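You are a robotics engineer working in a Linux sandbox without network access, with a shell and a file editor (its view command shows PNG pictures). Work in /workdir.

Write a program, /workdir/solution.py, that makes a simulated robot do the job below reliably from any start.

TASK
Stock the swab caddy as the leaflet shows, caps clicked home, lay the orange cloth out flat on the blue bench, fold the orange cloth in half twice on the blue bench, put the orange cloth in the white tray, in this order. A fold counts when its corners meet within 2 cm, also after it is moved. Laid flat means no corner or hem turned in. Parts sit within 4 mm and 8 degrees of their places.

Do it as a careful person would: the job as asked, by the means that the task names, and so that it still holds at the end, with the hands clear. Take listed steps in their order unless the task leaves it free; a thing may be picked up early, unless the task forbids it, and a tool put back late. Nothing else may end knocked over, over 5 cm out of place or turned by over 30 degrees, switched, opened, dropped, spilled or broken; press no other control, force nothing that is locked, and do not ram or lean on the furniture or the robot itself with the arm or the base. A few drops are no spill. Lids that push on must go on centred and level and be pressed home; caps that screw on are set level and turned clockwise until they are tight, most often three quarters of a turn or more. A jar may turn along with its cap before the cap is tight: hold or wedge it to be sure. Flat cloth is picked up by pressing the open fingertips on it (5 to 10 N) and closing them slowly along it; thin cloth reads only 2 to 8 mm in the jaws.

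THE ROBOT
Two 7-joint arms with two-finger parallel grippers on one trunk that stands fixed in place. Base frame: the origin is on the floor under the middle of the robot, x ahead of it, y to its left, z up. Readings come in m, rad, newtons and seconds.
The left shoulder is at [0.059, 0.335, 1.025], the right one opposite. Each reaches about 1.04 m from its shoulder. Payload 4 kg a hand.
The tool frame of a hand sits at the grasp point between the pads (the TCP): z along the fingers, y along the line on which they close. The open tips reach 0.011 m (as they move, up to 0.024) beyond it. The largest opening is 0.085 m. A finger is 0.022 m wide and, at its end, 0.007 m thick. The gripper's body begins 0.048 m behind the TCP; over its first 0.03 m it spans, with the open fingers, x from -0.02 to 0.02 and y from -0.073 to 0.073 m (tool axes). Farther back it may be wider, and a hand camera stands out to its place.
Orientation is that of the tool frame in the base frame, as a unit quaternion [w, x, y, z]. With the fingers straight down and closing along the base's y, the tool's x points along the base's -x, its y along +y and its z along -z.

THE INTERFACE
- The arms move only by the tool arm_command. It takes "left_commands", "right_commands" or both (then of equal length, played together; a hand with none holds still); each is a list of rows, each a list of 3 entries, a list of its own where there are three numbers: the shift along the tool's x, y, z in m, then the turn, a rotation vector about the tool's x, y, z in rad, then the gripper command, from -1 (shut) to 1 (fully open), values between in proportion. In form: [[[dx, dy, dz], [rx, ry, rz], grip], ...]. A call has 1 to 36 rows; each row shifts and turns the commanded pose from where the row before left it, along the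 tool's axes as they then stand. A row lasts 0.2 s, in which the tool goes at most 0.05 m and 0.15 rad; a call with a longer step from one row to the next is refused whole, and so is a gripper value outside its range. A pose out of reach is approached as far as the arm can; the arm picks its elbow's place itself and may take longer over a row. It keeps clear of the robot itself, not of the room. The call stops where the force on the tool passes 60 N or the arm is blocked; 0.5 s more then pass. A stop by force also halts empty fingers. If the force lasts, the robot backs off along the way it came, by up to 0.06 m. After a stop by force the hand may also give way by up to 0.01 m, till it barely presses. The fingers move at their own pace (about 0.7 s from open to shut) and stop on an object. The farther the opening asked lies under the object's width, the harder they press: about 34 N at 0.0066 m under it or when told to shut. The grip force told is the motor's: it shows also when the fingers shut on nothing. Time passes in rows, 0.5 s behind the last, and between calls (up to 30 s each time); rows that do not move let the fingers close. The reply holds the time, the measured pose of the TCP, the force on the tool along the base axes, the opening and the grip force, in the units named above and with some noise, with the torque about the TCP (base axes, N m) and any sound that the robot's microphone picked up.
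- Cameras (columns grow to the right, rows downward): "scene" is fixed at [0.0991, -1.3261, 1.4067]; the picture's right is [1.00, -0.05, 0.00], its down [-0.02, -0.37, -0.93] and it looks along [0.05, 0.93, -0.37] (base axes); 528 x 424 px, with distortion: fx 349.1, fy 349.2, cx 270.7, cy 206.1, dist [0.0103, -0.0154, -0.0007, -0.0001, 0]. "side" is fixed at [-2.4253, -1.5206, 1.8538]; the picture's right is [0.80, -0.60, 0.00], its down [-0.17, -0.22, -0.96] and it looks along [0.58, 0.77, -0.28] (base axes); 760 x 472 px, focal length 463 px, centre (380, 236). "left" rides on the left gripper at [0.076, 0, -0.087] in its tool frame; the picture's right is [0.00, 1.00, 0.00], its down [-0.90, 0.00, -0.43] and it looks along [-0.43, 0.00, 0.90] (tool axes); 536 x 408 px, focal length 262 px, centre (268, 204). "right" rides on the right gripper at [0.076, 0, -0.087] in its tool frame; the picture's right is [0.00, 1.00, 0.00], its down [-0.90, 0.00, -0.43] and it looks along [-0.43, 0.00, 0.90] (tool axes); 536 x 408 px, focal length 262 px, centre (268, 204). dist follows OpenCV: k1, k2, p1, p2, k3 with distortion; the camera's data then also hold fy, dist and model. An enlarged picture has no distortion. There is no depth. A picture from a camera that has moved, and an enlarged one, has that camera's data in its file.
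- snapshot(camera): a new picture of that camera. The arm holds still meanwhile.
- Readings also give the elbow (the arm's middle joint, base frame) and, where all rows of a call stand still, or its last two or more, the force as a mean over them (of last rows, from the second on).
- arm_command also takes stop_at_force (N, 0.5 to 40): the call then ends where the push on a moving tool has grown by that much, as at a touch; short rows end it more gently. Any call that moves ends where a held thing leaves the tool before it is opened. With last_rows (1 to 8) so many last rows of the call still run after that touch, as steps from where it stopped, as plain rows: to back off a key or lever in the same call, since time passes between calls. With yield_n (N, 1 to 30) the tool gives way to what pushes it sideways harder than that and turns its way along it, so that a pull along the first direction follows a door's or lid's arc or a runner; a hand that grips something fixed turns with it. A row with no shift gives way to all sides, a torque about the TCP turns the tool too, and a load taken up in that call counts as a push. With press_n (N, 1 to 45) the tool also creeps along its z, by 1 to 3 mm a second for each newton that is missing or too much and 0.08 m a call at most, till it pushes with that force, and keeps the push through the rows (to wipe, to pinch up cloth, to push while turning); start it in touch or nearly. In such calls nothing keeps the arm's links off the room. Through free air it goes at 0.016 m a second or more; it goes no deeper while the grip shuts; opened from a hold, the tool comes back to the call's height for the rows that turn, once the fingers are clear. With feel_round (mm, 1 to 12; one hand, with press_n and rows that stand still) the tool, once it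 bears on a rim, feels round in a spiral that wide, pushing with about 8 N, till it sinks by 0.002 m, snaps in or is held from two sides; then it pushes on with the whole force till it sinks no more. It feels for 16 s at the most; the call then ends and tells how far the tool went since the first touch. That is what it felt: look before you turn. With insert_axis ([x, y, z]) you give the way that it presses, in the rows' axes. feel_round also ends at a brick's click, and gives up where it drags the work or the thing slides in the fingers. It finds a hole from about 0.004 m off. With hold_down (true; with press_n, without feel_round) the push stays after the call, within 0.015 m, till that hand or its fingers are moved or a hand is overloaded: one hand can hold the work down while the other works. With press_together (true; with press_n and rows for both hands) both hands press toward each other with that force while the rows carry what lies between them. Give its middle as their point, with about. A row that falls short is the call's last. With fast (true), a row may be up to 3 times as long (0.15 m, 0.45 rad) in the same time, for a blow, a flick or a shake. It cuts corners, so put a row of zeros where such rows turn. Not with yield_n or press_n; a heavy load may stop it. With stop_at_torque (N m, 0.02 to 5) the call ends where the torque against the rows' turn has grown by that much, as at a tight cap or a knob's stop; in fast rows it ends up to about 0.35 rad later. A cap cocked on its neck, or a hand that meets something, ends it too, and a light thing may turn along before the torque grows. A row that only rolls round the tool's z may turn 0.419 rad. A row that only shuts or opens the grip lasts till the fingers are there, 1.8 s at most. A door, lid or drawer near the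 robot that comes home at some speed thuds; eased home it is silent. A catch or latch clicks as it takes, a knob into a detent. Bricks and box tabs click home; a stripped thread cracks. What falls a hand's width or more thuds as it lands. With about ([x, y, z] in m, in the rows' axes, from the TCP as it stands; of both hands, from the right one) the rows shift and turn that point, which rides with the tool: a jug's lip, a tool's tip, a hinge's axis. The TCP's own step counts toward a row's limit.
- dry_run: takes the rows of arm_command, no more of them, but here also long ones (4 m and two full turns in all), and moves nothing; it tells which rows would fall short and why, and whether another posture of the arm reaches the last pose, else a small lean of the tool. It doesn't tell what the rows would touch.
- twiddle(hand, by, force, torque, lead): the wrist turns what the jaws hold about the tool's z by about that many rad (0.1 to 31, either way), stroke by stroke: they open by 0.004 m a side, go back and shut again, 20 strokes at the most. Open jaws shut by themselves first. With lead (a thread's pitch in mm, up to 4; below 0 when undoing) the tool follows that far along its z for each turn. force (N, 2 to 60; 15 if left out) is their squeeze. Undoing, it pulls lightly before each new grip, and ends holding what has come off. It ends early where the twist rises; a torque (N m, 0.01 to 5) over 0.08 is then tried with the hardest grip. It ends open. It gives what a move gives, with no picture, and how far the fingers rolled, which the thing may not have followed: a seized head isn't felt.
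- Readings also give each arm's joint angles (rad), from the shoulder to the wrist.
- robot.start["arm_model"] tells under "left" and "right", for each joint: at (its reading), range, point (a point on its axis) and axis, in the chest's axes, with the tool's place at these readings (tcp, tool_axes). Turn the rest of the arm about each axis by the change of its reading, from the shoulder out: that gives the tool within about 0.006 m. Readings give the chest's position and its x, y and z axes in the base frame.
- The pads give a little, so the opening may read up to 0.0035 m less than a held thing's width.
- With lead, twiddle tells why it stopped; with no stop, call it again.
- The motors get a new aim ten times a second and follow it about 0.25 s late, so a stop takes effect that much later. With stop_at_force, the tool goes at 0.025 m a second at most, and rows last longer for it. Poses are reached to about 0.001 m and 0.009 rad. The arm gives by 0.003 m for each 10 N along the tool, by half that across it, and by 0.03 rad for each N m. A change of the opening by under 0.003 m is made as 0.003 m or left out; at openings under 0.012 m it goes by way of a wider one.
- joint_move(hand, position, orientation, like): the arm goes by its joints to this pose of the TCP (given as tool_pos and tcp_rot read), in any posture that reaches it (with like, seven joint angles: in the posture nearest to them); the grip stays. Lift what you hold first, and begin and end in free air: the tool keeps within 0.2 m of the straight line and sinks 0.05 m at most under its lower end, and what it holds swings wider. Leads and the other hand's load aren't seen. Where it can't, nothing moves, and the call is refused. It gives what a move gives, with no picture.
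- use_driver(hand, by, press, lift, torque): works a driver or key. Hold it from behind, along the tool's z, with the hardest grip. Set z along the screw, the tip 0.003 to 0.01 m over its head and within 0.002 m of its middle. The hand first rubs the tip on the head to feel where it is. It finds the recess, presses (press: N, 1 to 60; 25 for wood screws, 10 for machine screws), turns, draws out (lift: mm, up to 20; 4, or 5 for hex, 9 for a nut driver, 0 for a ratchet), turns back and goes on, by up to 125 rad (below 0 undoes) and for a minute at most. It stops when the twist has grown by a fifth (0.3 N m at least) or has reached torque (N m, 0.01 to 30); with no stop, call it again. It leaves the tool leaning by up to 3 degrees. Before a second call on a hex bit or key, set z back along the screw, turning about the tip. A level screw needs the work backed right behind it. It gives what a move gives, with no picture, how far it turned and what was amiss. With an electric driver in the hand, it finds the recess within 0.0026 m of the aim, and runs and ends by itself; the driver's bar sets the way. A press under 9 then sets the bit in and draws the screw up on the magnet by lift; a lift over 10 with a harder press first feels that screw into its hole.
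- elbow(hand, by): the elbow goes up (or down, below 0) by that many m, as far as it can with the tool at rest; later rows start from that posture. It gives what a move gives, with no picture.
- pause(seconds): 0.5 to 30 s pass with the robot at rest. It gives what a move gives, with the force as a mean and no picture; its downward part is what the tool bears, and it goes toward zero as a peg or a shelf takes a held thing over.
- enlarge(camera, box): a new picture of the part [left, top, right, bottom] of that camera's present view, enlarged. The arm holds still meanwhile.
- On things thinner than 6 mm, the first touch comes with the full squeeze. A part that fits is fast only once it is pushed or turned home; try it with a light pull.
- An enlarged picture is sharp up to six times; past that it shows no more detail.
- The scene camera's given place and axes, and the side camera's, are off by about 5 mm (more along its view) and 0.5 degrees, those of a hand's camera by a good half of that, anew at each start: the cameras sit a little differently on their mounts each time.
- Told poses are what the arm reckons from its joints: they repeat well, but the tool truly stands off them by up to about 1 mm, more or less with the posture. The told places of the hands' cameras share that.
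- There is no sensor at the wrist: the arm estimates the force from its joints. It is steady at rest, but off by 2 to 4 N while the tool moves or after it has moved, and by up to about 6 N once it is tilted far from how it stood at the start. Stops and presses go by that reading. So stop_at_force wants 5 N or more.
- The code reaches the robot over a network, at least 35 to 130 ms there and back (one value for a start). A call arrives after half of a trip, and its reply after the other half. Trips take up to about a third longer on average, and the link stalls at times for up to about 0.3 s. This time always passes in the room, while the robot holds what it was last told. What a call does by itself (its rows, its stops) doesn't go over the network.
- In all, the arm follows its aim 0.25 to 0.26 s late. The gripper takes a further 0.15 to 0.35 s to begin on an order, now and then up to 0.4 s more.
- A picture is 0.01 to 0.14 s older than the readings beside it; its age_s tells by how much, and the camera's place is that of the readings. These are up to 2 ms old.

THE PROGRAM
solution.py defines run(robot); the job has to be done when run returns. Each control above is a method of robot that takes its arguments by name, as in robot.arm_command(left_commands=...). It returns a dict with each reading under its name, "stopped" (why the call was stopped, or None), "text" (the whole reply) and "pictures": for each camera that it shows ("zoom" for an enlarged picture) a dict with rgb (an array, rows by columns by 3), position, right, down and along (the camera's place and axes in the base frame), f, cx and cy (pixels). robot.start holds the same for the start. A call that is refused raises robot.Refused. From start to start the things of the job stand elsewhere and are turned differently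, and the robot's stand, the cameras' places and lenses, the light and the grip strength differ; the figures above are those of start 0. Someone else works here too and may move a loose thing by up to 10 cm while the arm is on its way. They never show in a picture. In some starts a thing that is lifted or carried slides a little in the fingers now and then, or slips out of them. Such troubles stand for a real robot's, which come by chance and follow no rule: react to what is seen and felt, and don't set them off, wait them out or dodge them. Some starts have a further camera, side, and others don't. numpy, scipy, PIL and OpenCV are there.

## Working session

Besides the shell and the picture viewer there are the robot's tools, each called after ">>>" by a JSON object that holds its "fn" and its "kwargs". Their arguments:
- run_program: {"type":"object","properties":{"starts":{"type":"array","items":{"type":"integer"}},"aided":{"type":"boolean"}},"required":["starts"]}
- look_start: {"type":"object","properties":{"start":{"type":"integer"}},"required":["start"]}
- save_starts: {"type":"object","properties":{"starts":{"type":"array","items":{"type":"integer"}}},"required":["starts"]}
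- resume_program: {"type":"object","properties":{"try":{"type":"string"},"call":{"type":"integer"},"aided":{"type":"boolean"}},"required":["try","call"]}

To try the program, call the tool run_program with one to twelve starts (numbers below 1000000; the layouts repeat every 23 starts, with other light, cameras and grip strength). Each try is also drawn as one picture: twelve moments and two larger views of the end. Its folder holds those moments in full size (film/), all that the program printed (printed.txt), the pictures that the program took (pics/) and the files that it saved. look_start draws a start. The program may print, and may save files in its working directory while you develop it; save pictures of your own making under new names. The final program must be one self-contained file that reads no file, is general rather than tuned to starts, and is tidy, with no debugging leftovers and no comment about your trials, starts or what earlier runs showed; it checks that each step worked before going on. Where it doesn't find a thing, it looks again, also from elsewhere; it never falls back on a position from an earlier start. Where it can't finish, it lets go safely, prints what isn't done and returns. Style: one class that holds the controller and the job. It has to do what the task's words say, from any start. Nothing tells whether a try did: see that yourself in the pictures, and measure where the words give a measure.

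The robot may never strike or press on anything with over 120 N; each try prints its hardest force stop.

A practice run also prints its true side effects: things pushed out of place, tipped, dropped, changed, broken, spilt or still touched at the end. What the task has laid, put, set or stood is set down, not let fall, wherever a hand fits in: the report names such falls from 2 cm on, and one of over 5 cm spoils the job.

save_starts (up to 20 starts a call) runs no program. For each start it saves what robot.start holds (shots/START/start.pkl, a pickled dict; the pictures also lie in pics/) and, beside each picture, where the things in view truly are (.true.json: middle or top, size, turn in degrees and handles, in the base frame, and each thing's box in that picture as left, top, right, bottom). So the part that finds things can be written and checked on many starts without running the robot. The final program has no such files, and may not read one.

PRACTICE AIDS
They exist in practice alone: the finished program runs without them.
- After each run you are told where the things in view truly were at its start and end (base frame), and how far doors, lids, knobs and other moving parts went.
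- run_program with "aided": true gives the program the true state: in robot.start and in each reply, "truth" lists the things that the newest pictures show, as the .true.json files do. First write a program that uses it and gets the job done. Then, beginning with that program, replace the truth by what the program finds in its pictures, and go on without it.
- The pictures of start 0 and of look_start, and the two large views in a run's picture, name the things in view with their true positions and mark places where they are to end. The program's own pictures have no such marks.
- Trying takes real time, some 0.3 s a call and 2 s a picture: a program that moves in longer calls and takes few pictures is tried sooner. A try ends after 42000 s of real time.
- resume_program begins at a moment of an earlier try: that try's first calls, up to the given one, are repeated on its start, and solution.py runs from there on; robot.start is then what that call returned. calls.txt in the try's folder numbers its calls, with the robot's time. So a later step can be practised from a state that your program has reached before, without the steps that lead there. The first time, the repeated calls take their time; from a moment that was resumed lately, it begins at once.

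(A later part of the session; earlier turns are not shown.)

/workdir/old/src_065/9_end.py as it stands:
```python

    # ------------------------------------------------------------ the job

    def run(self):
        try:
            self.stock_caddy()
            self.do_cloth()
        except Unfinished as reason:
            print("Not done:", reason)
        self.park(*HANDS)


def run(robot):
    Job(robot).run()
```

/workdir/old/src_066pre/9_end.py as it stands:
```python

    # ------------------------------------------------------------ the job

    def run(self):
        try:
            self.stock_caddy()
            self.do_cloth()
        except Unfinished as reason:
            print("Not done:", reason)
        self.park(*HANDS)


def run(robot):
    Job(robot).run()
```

```bash
cd /workdir && cat src/5_stock.py
```

```text
    # ------------------------------------------------------------ finding the caddy and its parts

    def find_caddy(self, hand):
        """Finds the caddy, feels its height and calibrates the hand's camera on its edges."""
        for y in (0.3, 0.05, 0.55):
            self.move(hand, ([0.6, y * SIDE[hand], 1.04], attitude(0, 20)))
            view = self.look(hand)
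            self.caddy = rough_caddy(view, np.arange(0.66, 0.9, 0.015))
            if self.caddy is not None:
                break
        else:
            raise Unfinished("the caddy was not found")
        pictures = [view.picture] + self.circle_caddy(hand, 22)
        self.caddy, self.mount[hand], _ = fit_caddy(pictures, self.caddy, self.mount[hand], True, True)
        angles = attitude(self.caddy[3], 20)
        edge = rotation_of(angles).apply([-0.011, 0, fingertip_depth(0)])
        spot = from_caddy(self.caddy, [-0.018, 0.028]) - edge
        self.opening[hand] = 0.0
        self.travel(hand, spot + 0.03 * UP, angles, self.caddy[2] + 0.15)
        if self.feel(hand, spot - 0.025 * UP, angles):
            raise Unfinished("the caddy was not felt where it was seen")
        self.caddy[2] = self.pose(hand)[0][2] + edge[2]
        self.caddy, self.mount[hand], _ = fit_caddy(pictures, self.caddy, self.mount[hand], True)
        self.bench = self.caddy[2] - CADDY_HEIGHT - BOARD_THICKNESS
        self.shift(hand, 0.03 * UP)

    def circle_caddy(self, hand, lean):
        """Three pictures of the caddy, between which the hand turns its camera round."""
        toward = bearing(self.caddy[:3] - shoulder(hand))
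        pictures = []
        for spin in (80, 0, -80):
            angles = attitude(toward + SIDE[hand] * spin, lean, toward)
            self.move(hand, (viewpoint(self.caddy[:3], angles, 0.27, 120), angles))
            pictures.append(self.look(hand, self.caddy[:3], 0.12).picture)
        return pictures

    def calibrate(self, hand):
        """Calibrates a further hand's camera on the caddy."""
        _, mount, share = fit_caddy(self.circle_caddy(hand, 36), self.caddy, self.mount[hand], True)
        if share > 0.3:
            self.mount[hand] = mount
        self.park(hand, flipped=False)

    def track_caddy(self, view, hand):
        """Corrects the caddy's pose from a picture, and with it what stands on its board; False if it is unclear."""
        caddy, _, share = fit_caddy([view.picture], self.caddy, self.mount[hand])
        if share < 0.3:
            rough = rough_caddy(view, [self.caddy[2]])
            if rough is not None:
                caddy, _, share = fit_caddy([view.picture], rough, self.mount[hand])
        if share < 0.3:
            return False
        for thing in self.loose:
            thing.foot = at_height(from_caddy(caddy, to_caddy(self.caddy, thing.foot)), thing.foot[2])
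        self.caddy = caddy
        return True

    def seat(self, kind, hole):
        """Where a part's foot is once it is home."""
        return from_caddy(self.caddy, HOLES[hole]) + (PARTS[kind].seat - HOLE_DEPTH) * UP

    def survey(self, hand, aside=0.0):
        """Looks from three sides for the parts that are not in the caddy yet."""
        middle = from_caddy(self.caddy, BOARD_MIDDLE) + [-0.025, aside, 0]
        self.opening[hand] = FULL_OPENING
        views = []
        for tilt in (0, 25, -25):
            angles = np.array([0.0, 16.0, tilt])
            self.travel(hand, viewpoint(middle, angles, 0.38, 135), angles, self.bench + 0.2)
            views.append(self.look(hand, middle, 0.19))
        if not aside:
            self.track_caddy(views[0], hand)
            self.grey = board_grey(views[0], self.caddy)
        spots = on_ground(self.caddy, middle[:2] + grid(np.arange(-0.16, 0.22, 0.003), np.arange(-0.26, 0.26, 0.003)))
        beside_caddy = spots[(np.abs(to_caddy(self.caddy, spots)) > np.add(CADDY_HALF, 0.005)).any(1)]
        for view in views:
            self.tell_colours(view)
            for image in view.maps.values():
                image *= above_fingers(view)
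            for kind, hole in self.stocked:
                blank_out(view, kind, self.seat(kind, hole), UP)
        self.loose = []
        for kind in PARTS:
            for _ in range(sum(step[0] == kind and step not in self.stocked for step in LEAFLET)):
                trials = find_part(views, kind, beside_caddy, False), find_part(views, kind, spots, True)
                thing = max(trials, key=lambda trial: trial.score - 0.1 * trial.lying)
                if thing.score > 0.35:
                    self.loose.append(thing)
                    for view in views:
                        blank_out(view, kind, thing.foot, thing.axis)
        self.holders = self.holders or [(to_caddy(self.caddy, thing.foot), PARTS[thing.kind].holder)
                                        for thing in self.loose if PARTS[thing.kind].holder and not thing.lying]

    def tell_colours(self, view):
        """Gives a picture its colour maps, allowing for its exposure."""
        ground = view.rgb[..., 1][above_fingers(view) & ~yellow_mask(view.rgb)]
        exposure = np.clip(np.median(ground) / self.grey[1], 0.75, 1.1) if len(ground) else 1.0
        view.maps = colour_maps(view, self.grey * exposure)

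    def locate(self, hand, kind):
        """A loose part of this kind: the one last seen, else one found on the board or beside it."""
        for aside in (None, 0.0, -0.25, 0.2):
            if aside is not None:
                self.survey(hand, aside)
            things = [thing for thing in self.loose if thing.kind == kind]
            for thing in sorted(things, key=lambda thing: -thing.lying - thing.foot[1]):
                if not thing.lying or self.inspect(hand, thing):
                    return thing
        raise Unfinished(f"the {kind} was not found")

    def inspect(self, hand, thing):
        """Looks at a lying part from straight above; False if it is not there."""
        middle, angles = thing.foot + PARTS[thing.kind].length / 2 * thing.axis, attitude(0, 15)
        self.opening[hand] = FULL_OPENING
        self.travel(hand, *within_reach(hand, viewpoint(middle, angles, 0.26, 150), angles), self.bench + 0.16)
        return self.sight(hand, thing)

    def sight(self, hand, thing):
        """Corrects a part's pose from close by; False if it is no longer there."""
        part = PARTS[thing.kind]
        if thing.lying:
            middle = thing.foot + sum(part.bands[0][:2]) / 2 * thing.axis
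            view = self.look(hand, middle, length(middle - thing.foot) + 0.03)
            self.tell_colours(view)
            spots = on_ground(self.caddy, middle[:2] + grid(*[np.arange(-0.014, 0.0141, 0.002)] * 2))
            found = find_part([view], thing.kind, spots, True)
            if found.score > 0.45:
                thing.foot, thing.axis = found.foot, found.axis
            return found.score > 0.45
        view = self.look(hand, thing.foot + part.length * UP, part.width / 2 + 0.016)
        foot = find_rim(view, thing.kind, thing.foot, 0.008)
        thing.foot = thing.foot if foot is None else foot
        return foot is not None

    def is_home(self, hand, kind, hole):
        """Whether the part is seen in its place in the caddy."""
        seat, angles = self.seat(kind, hole), attitude(0, 20)
        top = seat + PARTS[kind].length * UP
        self.travel(hand, viewpoint(top, angles, 0.19, 120), angles, self.bench + 0.18)
        view = self.look(hand, top - 0.015 * UP, 0.04)
        self.tell_colours(view)
        spots = seat + at_height(grid([-0.002, 0.002], [-0.002, 0.002]), 0.0)
        return (find_part([view], kind, spots, False).score > 0.38
                and (not PARTS[kind].rims or find_rim(view, kind, seat, 0.005) is not None))

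    # ------------------------------------------------------------ stocking the caddy

    def obstacles(self, *but):
        """What stands on the bench, as upright cylinders: rows of x, y, radius and top."""
        ground = self.caddy[2] - CADDY_HEIGHT
        rows = [np.r_[from_caddy(self.caddy, [0, y])[:2], 0.04, self.caddy[2]] for y in np.linspace(-0.07, 0.07, 9)]
        standing = [(kind, self.seat(kind, hole)) for kind, hole in self.stocked]
        for thing in self.loose:
            part = PARTS[thing.kind]
            if any(thing is other for other in but):
                continue
            if thing.lying:
                rows += [np.r_[(thing.foot + t * thing.axis)[:2], part.width / 2, thing.foot[2] + part.width / 2]
                         for t in np.linspace(0, part.length, 8)]
            else:
                standing.append((thing.kind, thing.foot))
        rows += [np.r_[foot[:2], PARTS[kind].width / 2, foot[2] + PARTS[kind].length] for kind, foot in standing]
        rows += [np.r_[from_caddy(self.caddy, spot)[:2], 0.012, ground + top] for spot, top in self.holders]
        if self.tray is not None:
            rim = grid(*[np.linspace(-1, 1, 15)] * 2)
            rows += [np.r_[x, y, 0.003, z] for x, y, z in from_caddy(self.tray, rim[np.abs(rim).max(1) == 1] * TRAY_HALF)]
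        return np.array(rows)

    def hold_position(self, thing, foot, axis, angles):
        """The TCP position for holding a part that has this foot and axis."""
        part = PARTS[thing.kind]
        beyond = min(0.012, part.width / 2 - 0.0035) if thing.lying else 0.012
        return foot + part.grasp * axis - rotation_of(angles).apply(UP) * (fingertip_depth(part.width) - beyond)

    def room(self, hand, thing, foot, axis, angles, opening, obstacles):
        """How good a hold is, in mm: its clearance as far as that matters, less what it lacks in reach."""
        position = self.hold_position(thing, foot, axis, angles)
        others = obstacles[(length(obstacles[:, :2] - foot[:2]) > 0.006) | (obstacles[:, 2] > 0.03)]
        free = clearance(rotation_of(angles).apply(hand_points(opening)) + position, others)
        beyond = max(overreach(hand, position + rise * UP, angles) for rise in (0.0, 0.03 if thing.lying else 0.12))
        return 1000 * (min(free, 0.004) - 0.004 - 2 * max(beyond, 0.0))

    def plan_transfer(self, hand, thing, seat, obstacles):
        """The hand's attitudes for taking and for seating a part, or None if no hold is free and within reach."""
        width = PARTS[thing.kind].width
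        spins = self.caddy[3] + np.arange(-90, 91, 10)
        if thing.lying:
            takes = [(lean, spin_along(thing.axis), lean - 90) for lean in (80, 70, 60)]
        else:
            takes = [(lean, spin, lean) for lean in (20, 25, 30) for spin in spins]
        puts = {(lean, spin): self.room(hand, thing, seat, UP, attitude(spin, lean), width + 0.007, obstacles)
                for lean in {take[0] for take in takes}
                for spin in (self.caddy[3:] if thing.kind == "brush" else spins)}
        best_value, best = -np.inf, None
        for lean, spin, slant in takes:
            take = self.room(hand, thing, thing.foot, thing.axis, attitude(spin, slant), width + 0.012, obstacles)
            for (put_lean, put_spin), put in puts.items():
                value = take + put - abs(slant) / 3 - abs(put_spin) / 30 - abs(put_spin - spin) / 4 * (not thing.lying)
                if put_lean == lean and min(take, put) > -5 and value > best_value:
                    best_value, best = value, (attitude(spin, slant), attitude(put_spin, lean))
        return best

    def take(self, hand, thing, angles):
        """Comes down on a part in stages, looking again at each, and grips it; False if that failed."""
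        part = PARTS[thing.kind]

        def hold(rise=0.0):
            turn = angle_between(heading(angles[0]), thing.axis) if thing.lying else 0.0
            aligned = attitude(angles[0] + turn, angles[1:] @ heading(angles[0]))
            return self.hold_position(thing, thing.foot, thing.axis, aligned) + rise * UP, aligned

        self.opening[hand] = part.width + 0.012
        over = self.bench + 0.16
        self.travel(hand, *within_reach(hand, *hold(over - hold()[0][2])), over)
        if not thing.lying and not self.sight(hand, thing):
            return False
        for rise in (0.03 + (part.length - part.grasp) * (not thing.lying), 0.0):
            if hold(rise)[0][2] > over - 0.02:
                continue
            self.move(hand, (at_height(hold()[0], self.pose(hand)[0][2]), self.pose(hand)[1]))
            self.feel(hand, *hold(rise))
            if self.pose(hand)[0][2] > hold(rise + 0.006)[0][2]:
                return False
            if (rise or not thing.lying) and not (self.sight(hand, thing) and abs(hold()[1][0] - angles[0]) < 25):
                return False
        if not thing.lying:
            self.move(hand, hold())
        self.set_opening([hand], 0.0)
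        self.note_grip(hand, thing.foot, thing.axis)
        return self.holds(hand, thing.kind)

    def holds(self, hand, kind):
        return -0.007 < self.state[hand + "_opening"] - PARTS[kind].width < 0.003

    def note_grip(self, hand, foot, axis):
        """Remembers how the held part sits in the tool frame."""
        position, angles = self.pose(hand)
        self.held = rotation_of(angles).inv().apply([foot - position, axis])

    def carry(self, hand, thing, foot, angles):
        """Carries the held part's foot to a place, no higher than its way needs; False if it was lost."""
        here, now = self.pose(hand)
        position = foot - rotation_of(angles).apply(self.held[0])
        obstacles = np.r_[self.obstacles(thing), [[*here[:2], 1.0, self.bench]]]
        points = np.r_[hand_points(PARTS[thing.kind].width), body_points(thing.kind, *self.held)]
        for over in np.arange(max(here[2] + 0.02, position[2]), here[2] + 0.3, 0.005):
            way = [within_reach(hand, at_height(here, over), now), within_reach(hand, at_height(position, over), angles)]
            if all(clearance(rotation_of(pose[3:]).apply(points) + pose[:3], obstacles) > 0.008
                   for pose in np.linspace(np.concatenate(way[0]), np.concatenate(way[1]), 16)):
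                break
        self.move(hand, (here + 0.012 * UP, now), *way, (position, angles), step=0.025)
        return self.holds(hand, thing.kind)

    def set_down(self, hand, thing, foot, angles):
        """Sets the held part down with its foot here and lets go."""
        if self.carry(hand, thing, foot + (PARTS[thing.kind].holder * (not thing.lying) + 0.01) * UP, angles):
            self.feel(hand, foot - rotation_of(angles).apply(self.held[0]) - 0.015 * UP, angles)
        self.let_go(hand, thing.kind)

    def let_go(self, hand, kind):
        """Opens just enough to free the part and withdraws."""
        self.set_opening([hand], max(PARTS[kind].width + 0.007, self.opening[hand]))
        position, angles = self.pose(hand)
        position = position + 0.02 * UP - 0.03 * rotation_of(angles).apply(UP) * (length(angles[1:]) > 45)
        self.move(hand, (position, angles), within_reach(hand, at_height(position, self.bench + 0.18), angles))

    def best_hold(self, hand, thing, obstacles):
        """The most room that a hold of the part has where it is, and the hand's attitude for that hold."""
        if thing.lying:
            holds = [attitude(spin_along(thing.axis), lean) for lean in (0, -10, 10, -20, 20, -30, 30, -40, 40)]
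        else:
            holds = [attitude(spin, lean) for lean in (20, 35) for spin in sorted(range(-90, 91, 15), key=abs)]
        opening = PARTS[thing.kind].width + 0.012
        return max(((self.room(hand, thing, thing.foot, thing.axis, angles, opening, obstacles), angles)
                    for angles in holds), key=lambda hold: hold[0])

    def move_aside(self, hand, thing, angles):
        """Takes a part and sets it down on the bare bench, a lying one turned so that it can be stood up from there."""
        part, obstacles = PARTS[thing.kind], self.obstacles(thing)
        view, slant = self.overview(hand, self.caddy[1]), angles[1:] @ heading(angles[0])
        spots = on_ground(self.caddy, from_caddy(self.caddy, grid(np.arange(-0.22, -0.05, 0.02), [-0.2, 0.19, 0.22])))
        for spot in spots[np.argsort(length(spots - thing.foot))]:
            around = spot + at_height(0.06 * heading(np.arange(0, 360, 15)), 0.0)
            if shows_bench(view, around).mean() < 0.95 or clearance(spot[None], obstacles) < 0.075:
                continue
            for spin in (-180, 0, -90, 90) if thing.lying else (0,):
                axis = at_height(heading(spin), 0.0) if thing.lying else UP
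                foot = spot + thing.lying * (part.width / 2 * UP - part.grasp * axis)
                if all(self.room(hand, thing, foot, axis, attitude(spin, lean), part.width + 0.012, obstacles) > -2
                       for lean in (slant, -30 if thing.lying else 20)):
                    if self.take(hand, thing, angles):
                        return self.set_down(hand, thing, foot, attitude(spin, slant))
                    return self.let_go(hand, thing.kind)
        raise Unfinished(f"there is no room to set the {thing.kind} down")

    def draw_clear(self, hand, thing):
        """Presses the shut fingertips on a lying part that is hemmed in, and slides or rolls it into the open."""
        def worth(shift, angles):
            follows = (shift + (shift @ thing.axis) * thing.axis) / 2
            shares = np.linspace(0, 1, 6)
            gaps = [clearance(core + share * follows, obstacles) for share in shares]
            fingers = rotation_of(angles).apply(hand_points(0.0)) + fingertips_at(top, angles)[0]
            free = min(clearance(fingers + share * shift, obstacles) for share in shares)
            moved = SimpleNamespace(kind=thing.kind, foot=thing.foot + follows, axis=thing.axis, lying=True)
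            squeeze = min(min(gaps) - min(gaps[0], part.width / 2), 0.0) + 2 * min(free, 0.0)
            return max(self.best_hold(hand, moved, obstacles)[0], -15) + 1000 * squeeze - 30 * length(shift)

        part, obstacles = PARTS[thing.kind], self.obstacles(thing)
        core = thing.foot + np.outer(np.linspace(0, part.length, 12), thing.axis)
        top = thing.foot + part.grasp * thing.axis + part.width / 2 * UP
        ways = [0.03 * thing.axis, 0.06 * thing.axis, 0.09 * thing.axis, 0.024 * np.cross(UP, thing.axis)]
        spins = (bearing(thing.axis) + np.array([0, 45, 90, 135]) + 90) % 180 - 90
        shift, angles = max(((sign * way, within_reach(hand, top + sign * way + 0.04 * UP, attitude(spin))[1])
                             for way in ways for sign in (1, -1) for spin in spins), key=lambda move: worth(*move))
        self.opening[hand] = 0.0
        self.travel(hand, *fingertips_at(top + 0.04 * UP, angles), self.bench + 0.16)
        if not self.feel(hand, *fingertips_at(top - 0.008 * UP, angles)) and self.fingertips(hand)[2] < top[2] + 0.007:
            self.shift(hand, shift, step=0.005)
        self.shift(hand, 0.015 * UP, step=0.005)
        self.move(hand, within_reach(hand, at_height(self.pose(hand)[0], self.bench + 0.18), angles))

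    def make_room(self, hand, thing):
        """Moves a part that cannot be stocked from where it is or, if it is hemmed in, what is most in the way."""
        room = self.best_hold(hand, thing, self.obstacles(thing))[0]
        gains = [(self.best_hold(hand, thing, self.obstacles(thing, other))[0] - room, other) for other in self.loose
                 if other.lying or not PARTS[other.kind].holder]
        for other in [thing] + [other for gain, other in sorted(gains, key=lambda pair: -pair[0]) if gain > 1]:
            room, angles = self.best_hold(hand, other, self.obstacles(other))
            if room > -4:
                return self.move_aside(hand, other, angles)
        if thing.lying:
            self.draw_clear(hand, thing)

    def aim(self, hand, thing, hole, angles):
        """From beside its hole, the pose that seats the held part, by what the camera shows of both."""
        part, seat = PARTS[thing.kind], self.seat(thing.kind, hole)
        if not thing.lying:
            self.track_caddy(self.look(hand), hand)
            seat = self.seat(thing.kind, hole)
            position, now = self.pose(hand)
            top = position + rotation_of(now).apply(self.held[0] + part.length * self.held[1])
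            view = self.look(hand, (top + seat + (part.mouth - part.seat) * UP) / 2, 0.04)
            self.note_grip(hand, *find_held(view, thing.kind, top - part.length * UP, at_height(heading(now[0]), 0.0)))
            host = find_rim(view, part.host, self.seat(part.host, hole), 0.004) if part.host else None
            seat = seat if host is None else at_height(host, seat[2])
        upright = Rotation.from_rotvec(np.cross(rotation_of(angles).apply(self.held[1]), UP)) * rotation_of(angles)
        return seat - upright.apply(self.held[0]), attitude_of(upright)

    def insert(self, hand, thing, hole, angles):
        """Lowers the held part into its place, trying beside it where it catches; False if it did not get home."""
        part = PARTS[thing.kind]
        depth = part.mouth - part.seat
        beside = (depth + 0.012) * UP - at_height(0.018 * heading(angles[0]), 0.0)
        self.clicked = False
        for nudge in 0.001 * np.array([(0, 0), (0, 0), (1.5, 0), (-1.5, 0), (0, 1.5), (0, -1.5), (3, 0), (-3, 0)]):
            if not self.carry(hand, thing, self.seat(thing.kind, hole) + beside, angles):
                return False
            home, upright = self.aim(hand, thing, hole, angles)
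            home[:2] += nudge
            for _ in range(2):
                self.move(hand, (home + (depth + 0.012) * UP, upright))
            for force in (TOUCH_FORCE, 11):
                if self.pose(hand)[0][2] > home[2] + 0.003:
                    self.feel(hand, home - 0.025 * UP, upright, force)
            if thing.lying and self.pose(hand)[0][2] > home[2] + depth / 2:
                self.play({hand: [self.row(hand)] * 3}, press_n=8, feel_round=5,
                          insert_axis=rotation_of(upright).inv().apply(-UP).tolist())
            if self.pose(hand)[0][2] < home[2] + depth / 2:
                if not part.host or self.press_home(hand) or self.pose(hand)[0][2] < home[2] + 0.001:
                    return True
            self.move(hand, (at_height(self.pose(hand)[0], home[2] + depth + 0.012), upright), step=0.015)
        return False

    def press_home(self, hand):
        """Pushes the held cap straight down, giving way sideways, till it clicks; False if it did not."""
        to_tool = rotation_of(self.pose(hand)[1]).inv()
        pushed = np.zeros(3)
        while not self.clicked and pushed[2] > -0.05 and self.state[hand + "_force"][2] < 48:
            push = at_height(np.clip(0.0005 * np.array(self.state[hand + "_force"][:2]), -0.003, 0.003), -0.007)
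            if not self.play({hand: [self.row(hand, to_tool.apply(push)), self.row(hand), self.row(hand)]}):
                return self.clicked
            pushed += push
        self.play({hand: [self.row(hand, to_tool.apply(-pushed / 4))] * 4})
        return self.clicked

    def stock_part(self, hand, kind, hole):
        """One attempt at one step of the leaflet; True if the part is then seen in its place."""
        thing = self.locate(hand, kind)
        plan = self.plan_transfer(hand, thing, self.seat(kind, hole), self.obstacles(thing))
        done = False
        if plan is not None:
            taken = self.take(hand, thing, plan[0])
            if taken and not self.insert(hand, thing, hole, plan[1]) and self.holds(hand, kind):
                self.set_down(hand, thing, thing.foot, plan[0])
            else:
                self.let_go(hand, kind)
                done = taken and self.is_home(hand, kind, hole)
        else:
            self.make_room(hand, thing)
        self.loose = [other for other in self.loose if done and other is not thing]
        return done

    def stock_caddy(self):
        hand = "left"
        for each in HANDS:
            self.get_ready(each)
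        self.find_caddy(hand)
        self.park(hand, flipped=False)
        self.calibrate("right")
        for kind, hole in LEAFLET:
            if not any(self.stock_part(hand, kind, hole) for _ in range(10)):
                raise Unfinished(f"the {kind} is not home in the caddy")
            self.stocked.append((kind, hole))
        self.steps_done = 1
```

```bash
cd /workdir && cat src/6_cloth.py src/9_end.py
```

```text
    # ------------------------------------------------------------ seeing the cloth

    def cloth_mask(self, view):
        """The cloth's pixels, without the caddy whose yellow is near its colour."""
        mask = np.uint8(orange_mask(view.rgb))
        block = from_caddy(self.caddy, grid([-1, 1], [-1, 1]) * np.add(CADDY_HALF, 0.006))
        cv2.fillConvexPoly(mask, cv2.convexHull(np.int32(project(view, np.r_[block, block - CADDY_HEIGHT * UP]))), 0)
        return mask

    def cloth_outline(self, view):
        return outline_of(view, self.cloth_mask(view), self.bench + 0.002)

    def overview(self, hand, y):
        """A picture from high above this part of the bench."""
        self.move(hand, ([0.59, y, self.bench + 0.37], attitude(SIDE[hand] * max(SIDE[hand] * y - 0.1, 0) * 70, 18, 0)))
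        return self.look(hand)

    def see_cloth(self):
        """The cloth's outline from above, with the hands clear of it; the tray and the bench are noted on the way."""
        self.opening.update(left=FULL_OPENING, right=FULL_OPENING)
        self.park(*HANDS)
        for hand, y in (("right", -0.03), ("right", -0.35), ("left", 0.3)):
            view = self.overview(hand, y)
            self.note_tray(view)
            self.front = self.front or find_bench_edge(view, self.bench)
            outline = self.cloth_outline(view)
            if outline is not None and area_of(outline) > 0.005 and abs(outline[:, 1].mean() - y) < 0.22:
                return outline
        raise Unfinished("the cloth was not found")

    def note_tray(self, view):
        tray = find_tray(view, self.bench)
        self.tray = self.tray if tray is None else tray
        return tray is not None

    def sight_corner(self, hand, corner):
        """A corner seen again from close above."""
        outline = self.cloth_outline(self.look(hand, at_height(corner.tip, self.bench), 0.08))
        found = [other for other in ([] if outline is None else find_corners(outline))
                 if length(other.tip - corner.tip) < 0.025 and other.inward @ corner.inward > 0.7]
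        if not found:
            raise Setback("the cloth has moved")
        return min(found, key=lambda other: length(other.tip - corner.tip))

    def sight_tip(self, hand, expected):
        """Where the near hem and this hand's side of the cloth meet, seen from close by."""
        outline = self.cloth_outline(self.look(hand, at_height(expected, self.bench), 0.08))
        if outline is not None:
            ahead, inward = ((outline - expected) * [1, -SIDE[hand]])[length(outline - expected) < 0.08].T
            side = inward[ahead > 0.025].min(initial=1.0)
            hem = ahead[inward > side + 0.01].min(initial=1.0)
            if length([hem, side]) < 0.045:
                return expected + [hem, -SIDE[hand] * side]
        raise Setback("the cloth's corner is not where it should be")

    def unmoved(self, hand, outline):
        """Whether this hand sees the cloth's border where the outline has it."""
        view = self.look(hand)
        seen = np.where(above_fingers(view), self.cloth_mask(view), np.nan)
        inward = 0.012 * turned(unit(np.roll(outline, -5, 0) - np.roll(outline, 5, 0)), 90)
        steps = np.subtract(*[sample(view, seen, at_height(outline + way, self.bench)) for way in (inward, -inward)])
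        return np.nansum(steps) >= 0.5 * np.isfinite(steps).sum()

    def beyond_tray(self, points):
        """How far each point lies outside the tray's rim; below zero within it."""
        return np.ones(len(points)) if self.tray is None else (np.abs(to_caddy(self.tray, points)) - TRAY_HALF).max(1)

    def is_free(self, points):
        """Whether a fingertip at these points is clear of the tray and of the caddy's board."""
        beside_board = (np.abs(to_caddy(self.caddy, points) - BOARD_MIDDLE) - BOARD_HALF).max(1)
        return min(self.beyond_tray(points).min(), beside_board.min()) > 0.015

    def lane(self, points=None):
        """The y at which a shape, by default the flat cloth, has most room between the caddy's board and the tray."""
        square = grid(*[np.linspace(-1, 1, 21)] * 2)
        square = square[np.abs(square).max(1) == 1]
        points = CLOTH_SIDE / 2 * square + [self.front + CLOTH_SIDE / 2, 0] if points is None else points

        def gaps(border):
            return (border[:, None, 1] - points[:, 1])[np.abs(border[:, None, 0] - points[:, 0]) < 0.015]

        most = gaps(from_caddy(self.caddy, BOARD_MIDDLE + square * BOARD_HALF)).min(initial=0.1)
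        least = -1.0 if self.tray is None else gaps(from_caddy(self.tray, square * TRAY_HALF)).max(initial=-1.0)
        return max((most + least) / 2, min(most - 0.015, -0.025))

    # ------------------------------------------------------------ taking hold of the cloth

    def has_cloth(self, hand):
        return self.opening[hand] == 0 and 0.0007 < self.state[hand + "_opening"] < 0.016

    def fingertips(self, hand):
        position, angles = self.pose(hand)
        return position + fingertip_depth(0.0) * rotation_of(angles).apply(UP)

    def jaw(self, hand, spot, height, lean=0.0, way=0.0):
        """The pose with the shut fingertips over a spot, the pads facing this way and the fingers leaning along it."""
        angles = attitude(way + SIDE[hand] * 90, lean, way)
        return within_reach(hand, *fingertips_at(at_height(spot, self.bench + height), angles))

    def abreast(self, x, y, height, chord, lean=0.0, way=0.0):
        """Poses for both hands side by side, their fingertips a chord apart about this point."""
        return {hand: self.jaw(hand, [x, y] + SIDE[hand] * chord / 2 * heading(way + 90), height, lean, way)
                for hand in HANDS}

    def pinch(self, spot):
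        """Presses the open fingertips on the cloth here, shuts them slowly along it and lifts it a little."""
        hand = HANDS[int(spot[1] < self.lane())]
        self.park(*HANDS)
        self.opening[hand] = PINCH_OPENING
        self.reach(*[{hand: self.jaw(hand, spot, height)} for height in (0.2, 0.08)])
        self.feel(hand, *self.jaw(hand, spot, -0.005))
        rows = [self.row(hand)] * 2
        for self.opening[hand] in np.linspace(PINCH_OPENING, 0.0, 10)[1:]:
            rows.append(self.row(hand))
        self.play({hand: rows + [self.row(hand)] * 2}, press_n=7)
        self.lift(hand)

    def drag(self, *stages):
        """Presses the shut fingertips on the cloth at the first stage's places and draws it through the others."""
        def over(stage, height):
            return {hand: self.jaw(hand, spot, height, 0, way) for hand, (spot, way) in stage.items()}

        hands = list(stages[0])
        self.move_both(over(stages[0], 0.006), step=0.012)
        self.play({hand: [self.row(hand)] * 5 for hand in hands}, press_n=6)
        height = np.mean([self.fingertips(hand)[2] for hand in hands]) - self.bench
        self.move_both(*[over(stage, height) for stage in stages[1:]], step=0.015, press_n=6)
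        self.lift(*hands)

    def drag_corner(self, hand, corner):
        """Drags a corner under a fingertip till it juts over the bench's edge."""
        turn = -bearing(corner.inward)
        self.park(hand)
        self.opening[hand] = 0.0
        self.reach(*[{hand: self.jaw(hand, corner.tip + CORNER_HOLD * corner.inward, height, 0, -turn / 2)}
                     for height in (0.14, 0.07)])
        corner = self.sight_corner(hand, corner)
        spots = np.linspace(corner.tip + CORNER_HOLD * corner.inward, [self.front + 0.012, self.lane()], 11)
        self.drag(*[{hand: (spot, turn * (min(count / 8, 1) - 0.5))} for count, spot in enumerate(spots)])

    def slide(self, outline, hem, folds, past_edge):
        """Slides the cloth under two fingertips till this hem is the near one, so far past the edge; gives its ends."""
        turn, middle = np.clip(-hem.way, -95, 95), centre_of(outline)
        spot, now, chord = middle, -turn / 2, 0.18
        if folds:
            crease = side_facing(find_sides(outline), hem.way - 90 * folds)
            spot, now, chord = crease.ends.mean(0) + 0.01 * heading(crease.way), crease.way % 360 - 180, 0.24 - 0.06 * folds
        elif abs(turn) < 55:
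            spot, now, chord = hem.ends.mean(0) + 0.055 * heading(hem.way), hem.way, max(hem.length - 0.09, 0.12)
        goal = self.front + past_edge + (middle - hem.ends.mean(0)) @ heading(hem.way)
        stages = []
        for x, angle in np.linspace([middle[0], 0], [goal, turn], 2 + int(abs(turn) / 10)):
            y = self.lane(turned(outline[::4] - middle, angle) + [x, 0]) if stages else middle[1]
            between = [x, y] + turned(spot - middle, angle)
            stages.append({hand: (between + SIDE[hand] * chord / 2 * heading(now + angle + 90), now + angle) for hand in HANDS})
        self.park("right")
        self.opening.update(left=0.0, right=0.0)
        self.reach(*[self.abreast(*spot, height, chord, 0, now) for height in (0.14, 0.03)])
        if not all(self.unmoved(hand, outline) for hand in HANDS):
            raise Setback("the cloth has moved")
        self.drag(*stages)
        return [x, y] + turned(hem.ends - middle, turn)

    def square_up(self, outline, way, folds):
        """Slides the cloth till the hem that faces this way lies along the bench's edge; gives the outline and hem."""
        for _ in range(6):
            hem = side_facing(find_sides(outline), way)
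            if abs(hem.way) < 15 and hem.ends[:, 0].min() > self.front + 0.006:
                return outline, hem
            left, right = self.slide(outline, hem, folds, MARGIN)
            outline, way = self.see_cloth(), bearing(turned(right - left, 90))
        raise Setback("the cloth did not come to the bench's edge")

    def present(self, outline, way, folds):
        """Slides the cloth till the hem that faces this way juts over the bench's edge; gives that hem's ends."""
        return self.slide(*self.square_up(outline, way, folds), folds, -OVERHANG)

    def grip_edge(self, ys):
        """Takes the jutting hem by its faces at each hand's y, the lower finger rising along the bench's edge."""
        x, ahead = self.front - 0.003, heading(EDGE_LEAN)[0] / 2
        self.reach({hand: self.jaw(hand, [x - 0.025, y], 0.0, EDGE_LEAN) for hand, y in ys.items()})
        self.move_both({hand: self.jaw(hand, [x + ahead * EDGE_OPENING, y], 0.0, EDGE_LEAN) for hand, y in ys.items()},
                       step=0.015)
        rows = {hand: [] for hand in ys}
        for hand in ys:
            back = rotation_of(self.pose(hand)[1]).inv().apply([-ahead * EDGE_OPENING / 5, 0.0, 0.0002])
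            for self.opening[hand] in np.linspace(EDGE_OPENING, 0.0, 6)[1:]:
                rows[hand].append(self.row(hand, back))
        self.play({hand: rows[hand] + [self.row(hand)] * 3 for hand in ys})
        if not all(self.has_cloth(hand) for hand in ys):
            self.let_go_hem(*ys)
            raise Setback("the cloth was not gripped")

    def come_to_edge(self, ys):
        """Brings the open fingers to just above the bench's edge at each hand's y."""
        self.opening.update(left=EDGE_OPENING, right=EDGE_OPENING)
        self.park(*HANDS)
        self.reach(*[{hand: self.jaw(hand, [self.front - 0.03, y], height, lean) for hand, y in ys.items()}
                     for height, lean in ((0.16, 10), (0.06, EDGE_LEAN - 10))])

    def take_hem(self, ends, insets):
        """Takes the jutting hem so far in from each hand's end; gives how deep it lies between the fingers."""
        ends = {hand: end for hand, end in zip(HANDS, ends) if hand in insets}
        ys = {hand: end[1] - SIDE[hand] * insets[hand] for hand, end in ends.items()}
        self.come_to_edge(ys)
        tips = np.array([self.sight_tip(hand, end) for hand, end in ends.items() if len(ends) == 1 or insets[hand] < 0.04])
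        if gaps_to(np.array(list(ends.values())), tips).max() > 0.025:
            raise Setback("the cloth has moved")
        self.grip_edge(ys)
        return np.mean([self.fingertips(hand)[0] for hand in ys]) - tips[:, 0].mean()

    def hang(self, ends, insets):
        """Lifts the cloth by its jutting hem and combs it; gives how far apart the fingertips are and how deep in."""
        chord, depth = ends[0, 1] - ends[1, 1] - sum(insets.values()), self.take_hem(ends, insets)
        aside = (insets["right"] - insets["left"]) / 2
        self.draw(chord, (0.02, 0.1, 40), (0.0, 0.33, 15), (-0.11, 0.33, 5), *COMB, aside=aside)
        return chord, depth

    # ------------------------------------------------------------ letting go of the cloth

    def lift(self, *hands):
        self.move_both({hand: within_reach(hand, self.pose(hand)[0] + 0.06 * UP, self.pose(hand)[1]) for hand in hands},
                       step=0.015)

    def release(self, *hands):
        """Opens the fingers and lifts them off the cloth."""
        self.set_opening(hands, EDGE_OPENING)
        self.lift(*hands)

    def let_go_hem(self, *hands, aside=0.0):
        """Opens the leaning fingers by raising the upper one, and draws them off the hem: so far outward, then back."""
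        rows = {hand: [] for hand in hands}
        for hand in hands:
            rise = [0.0, 0.003 * np.sign(rotation_of(self.pose(hand)[1]).apply([0.0, 1.0, 0.0])[2]), 0.0]
            for count, self.opening[hand] in enumerate(np.linspace(0.014, 0.038, 5)):
                rows[hand] += [self.row(hand, rise)] if count else [self.row(hand)] * 3
        self.play(rows)
        poses = {hand: self.pose(hand) for hand in hands}
        stages = [{}, {}, {}, {}]
        for hand, (position, angles) in poses.items():
            outward, _, along = rotation_of(angles).apply(np.eye(3))
            beside = position + aside * (outward + UP / 5)
            stages[0][hand] = (position + beside) / 2 + aside / 10 * UP, angles
            stages[1][hand] = beside, angles
            stages[2][hand] = beside - 0.035 * along, angles
            stages[3][hand] = within_reach(hand, beside + at_height(-0.03 * unit(along[:2]), 0.16), angles * [1, 0.2, 0.2])
        if aside:
            self.move_both(*stages[:2], step=0.006)
        self.move_both(*stages[2:], step=0.02)

    def put_down(self):
        """Hangs whatever the hands hold of the cloth, combs it and lays it down with its lowest part nearest."""
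        holding = [hand for hand in HANDS if self.has_cloth(hand)]
        if not holding:
            return
        self.park(*[hand for hand in HANDS if hand not in holding])
        chord = length(self.fingertips(holding[0]) - self.fingertips(holding[-1]))
        drop = 0.44 - 0.4 * chord
        for hand in holding:
            self.splay(hand)
        for x, height, lean in ((0.05, drop, 10), (-0.11, drop, 5), *COMB, (drop - 0.06, 0.04, 20)):
            poses = self.abreast(self.front + x, self.lane(), height, chord, lean)
            self.move_both({hand: poses[hand] for hand in holding}, step=0.02)
        self.release(*holding)
        self.lead = 0.0

    # ------------------------------------------------------------ laying the cloth flat

    def draw(self, chord, *points, aside=0.0):
        """Carries the held hem level along the lane, through points given by way past the edge, height and lean."""
        self.reach(*[self.abreast(self.front + x, self.lane() + aside, height, chord, lean) for x, height, lean in points],
                   step=0.02)

    def open_up(self, outline):
        """Lifts the heap by a corner and draws it up over the bench's edge, so that its lowest corner lies clear."""
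        hand = "right"
        corners = [corner for corner in find_corners(outline) if abs(bearing(corner.inward)) < 140
                   and self.is_free(np.linspace(corner.tip + CORNER_HOLD * corner.inward, [self.front, self.lane()], 12))]
        if not corners:
            self.pinch(centre_of(outline))
            return self.put_down()
        self.drag_corner(hand, min(corners, key=lambda corner: corner.angle + abs(bearing(corner.inward)) / 6))
        outline = self.see_cloth()
        x, y = outline[outline[:, 0] < outline[:, 0].min() + 0.015].mean(0)
        if x > self.front - 0.003:
            raise Setback("the corner does not jut over the edge")
        self.come_to_edge({hand: y})
        self.grip_edge({hand: y})
        self.reach({hand: self.jaw(hand, [self.front + 0.03, y], 0.1, 40)}, step=0.02)
        self.put_down()

    def lay_flat(self, outline):
        """One round of laying the cloth out: by its best hem if it lies mostly open, else by a corner."""
        hidden = max(0.9 - area_of(outline) / CLOTH_SIDE ** 2, 0.02)
        hem = min((side for side in find_sides(outline) if side.length > 0.17),
                  key=lambda side: side.flaw + hidden * abs(side.way - self.lead) / 200, default=None)
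        if hidden > 0.35 or hem is None or not self.is_free(np.linspace(hem.ends, centre_of(outline), 8)[2:].reshape(-1, 2)):
            return self.open_up(outline)
        sure, unsure = HANDS if hem.ends[0, 0] < hem.ends[1, 0] else HANDS[::-1]
        ends = self.present(outline, hem.way, 0)
        span = ends[0, 1] - ends[1, 1]
        insets = dict.fromkeys(HANDS, FINGER_HALF)
        if span < CLOTH_SIDE - 0.02:
            insets = {sure: 0.016, unsure: min(CLOTH_SIDE - span + FINGER_HALF, span - 0.14)}
        chord, _ = self.hang(ends, insets)
        self.draw(chord, (0.3, 0.05, 10), (0.33, 0.02, 10), aside=(insets["right"] - insets["left"]) / 2)
        self.release(*HANDS)
        self.lead = 90 * np.sign(insets["left"] - insets["right"])

    def hold_down(self, hand):
        self.play({hand: [self.row(hand)] * 8}, press_n=9, hold_down=True)

    def smooth(self, outline):
        """Strokes each curled corner outward and presses it flat, while the other hand holds the cloth down."""
        def over(hand, inset, height):
            inward = unit(corners.mean(0) - tips[hand])
            return {hand: self.jaw(hand, tips[hand] + inset * inward, height, 30, bearing(inward * np.sign(inward[0])))}

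        outline, _ = self.square_up(outline, 0, 0)
        corners = fit_corners(outline)
        self.opening.update(left=0.0, right=0.0)
        self.park("right")
        for index in curled_corners(outline):
            hand, holder = HANDS[::-1] if index in (1, 2) else HANDS
            tips = {hand: corners[index], holder: corners[index - 2]}
            self.reach({**over(hand, 0.07, 0.12), **over(holder, 0.07, 0.12)})
            if not any(self.unmoved(each, outline) for each in HANDS):
                raise Setback("the cloth has moved")
            self.reach({**over(hand, 0.07, 0.03), **over(holder, 0.07, 0.03)})
            self.move_both(over(holder, 0.07, 0.007), step=0.015)
            self.hold_down(holder)
            self.move_both(over(hand, 0.07, 0.022), over(hand, 0.022, 0.011), step=0.008)
            self.hold_down(hand)
            self.lift(*HANDS)

    # ------------------------------------------------------------ folding the cloth and putting it away

    def fold(self, outline, folds):
        """Folds the cloth in half: trails the far hem onto the bench and brings the held one back on top of it."""
        sides = [side for side in find_sides(outline) if not folds or side.length < 0.2]
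        ends = self.present(outline, side_facing(sides, -45 * folds).way, folds)
        chord, depth = self.hang(ends, dict.fromkeys(HANDS, FINGER_HALF))
        self.draw(chord, (0.28, 0.09, 25), (0.23, 0.12, 25), (0.17, 0.12, 30), (0.115, 0.085, 40))
        ends = [self.sight_tip(hand, np.array([self.front + 0.05, self.lane() + SIDE[hand] * (chord / 2 + FINGER_HALF)]))
                for hand in HANDS]
        way = bearing(ends[0] - ends[1]) - 90
        goal = np.mean(ends, 0) + (depth - 0.002 + 0.005 * folds) * heading(way)
        self.reach(self.abreast(*goal + 0.02 * heading(way), 0.045, chord, 50, way),
                   self.abreast(*goal, 0.014 + 0.003 * folds, chord, EDGE_LEAN, way), step=0.012)
        self.let_go_hem(*HANDS, aside=0.024)

    def over_tray(self, chord, along, height, lean):
        """Poses for both hands over the tray, the left one turned and leaned toward it to lengthen its reach."""
        way = (self.tray[3] + 50) % 90 - 50
        way -= np.clip(way + 25, -8, 8)
        twist = np.clip(-42 - way, -35, 0)
        left, right = (self.tray[:2] + turned([along, y], way) for y in (chord / 2 + 0.0003 * twist, -chord / 2))
        return {"left": self.jaw("left", left, height + 0.004, 1.25 * lean, way + twist),
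                "right": self.jaw("right", right, height, lean, way)}

    def put_away(self, outline):
        """Takes the folded cloth by two corners and lays it flat into the tray, its far side first."""
        self.locate_tray()
        ends = self.present(outline, 0, 2)
        insets = {"left": FINGER_HALF, "right": 0.016}
        chord = ends[0, 1] - ends[1, 1] - sum(insets.values())
        self.take_hem(ends, insets)
        self.draw(chord, (0.03, 0.1, 45), (0.08, 0.2, 45))
        self.reach(self.over_tray(chord, *LAY_IN[0]), step=0.025)
        self.note_tray(self.look("right"))
        self.reach(*[self.over_tray(chord, *point) for point in LAY_IN], step=0.015)
        self.let_go_hem(*HANDS)

    def locate_tray(self):
        """Looks at the tray from above, and along the bench for it if it is not there."""
        for y in ([] if self.tray is None else [self.tray[1]]) + [-0.35, -0.6, -0.1]:
            if self.note_tray(self.overview("right", y)):
                return
        raise Unfinished("the tray was not found")

    def do_cloth(self):
        """Looks at the cloth before each step and goes on from the last state that it is seen to have reached."""
        folds, smoothed = 0, False
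        for _ in range(12):
            outline = self.see_cloth()
            beyond = self.beyond_tray(outline)
            if folds == 2 and is_packet(outline) and beyond.max() < 0.005:
                return
            reached = [count for count in range(folds + 1) if has_shape(outline, count) and beyond.min() > -0.005]
            self.steps_done = 2 + min(reached, default=-1)
            try:
                if not smoothed and has_shape(outline, 0, 0.025) and len(curled_corners(outline)):
                    self.smooth(outline)
                    smoothed = True
                elif not reached:
                    folds, smoothed = 0, False
                    self.lay_flat(outline)
                elif reached[0] < 2:
                    folds = reached[0] + 1
                    self.fold(outline, reached[0])
                else:
                    self.put_away(outline)
            except Setback:
                self.put_down()
        raise Unfinished("the cloth is not folded in the tray")

    # ------------------------------------------------------------ the job

    def give_up(self):
        """Sets down whatever the hands still hold."""
        self.put_down()
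        for hand in HANDS:
            if self.opening[hand] == 0 and self.state[hand + "_opening"] > 0.005:
                position, angles = self.pose(hand)
                self.feel(hand, at_height(position, self.bench), angles)
                self.release(hand)

    def run(self):
        try:
            self.stock_caddy()
            self.do_cloth()
        except (Unfinished, self.robot.Refused) as reason:
            print(f"Not done: {', '.join(STEPS[self.steps_done:])} ({reason})")
            self.give_up()
        if self.bench is not None:
            self.park(*HANDS)


def run(robot):
    Job(robot).run()
```

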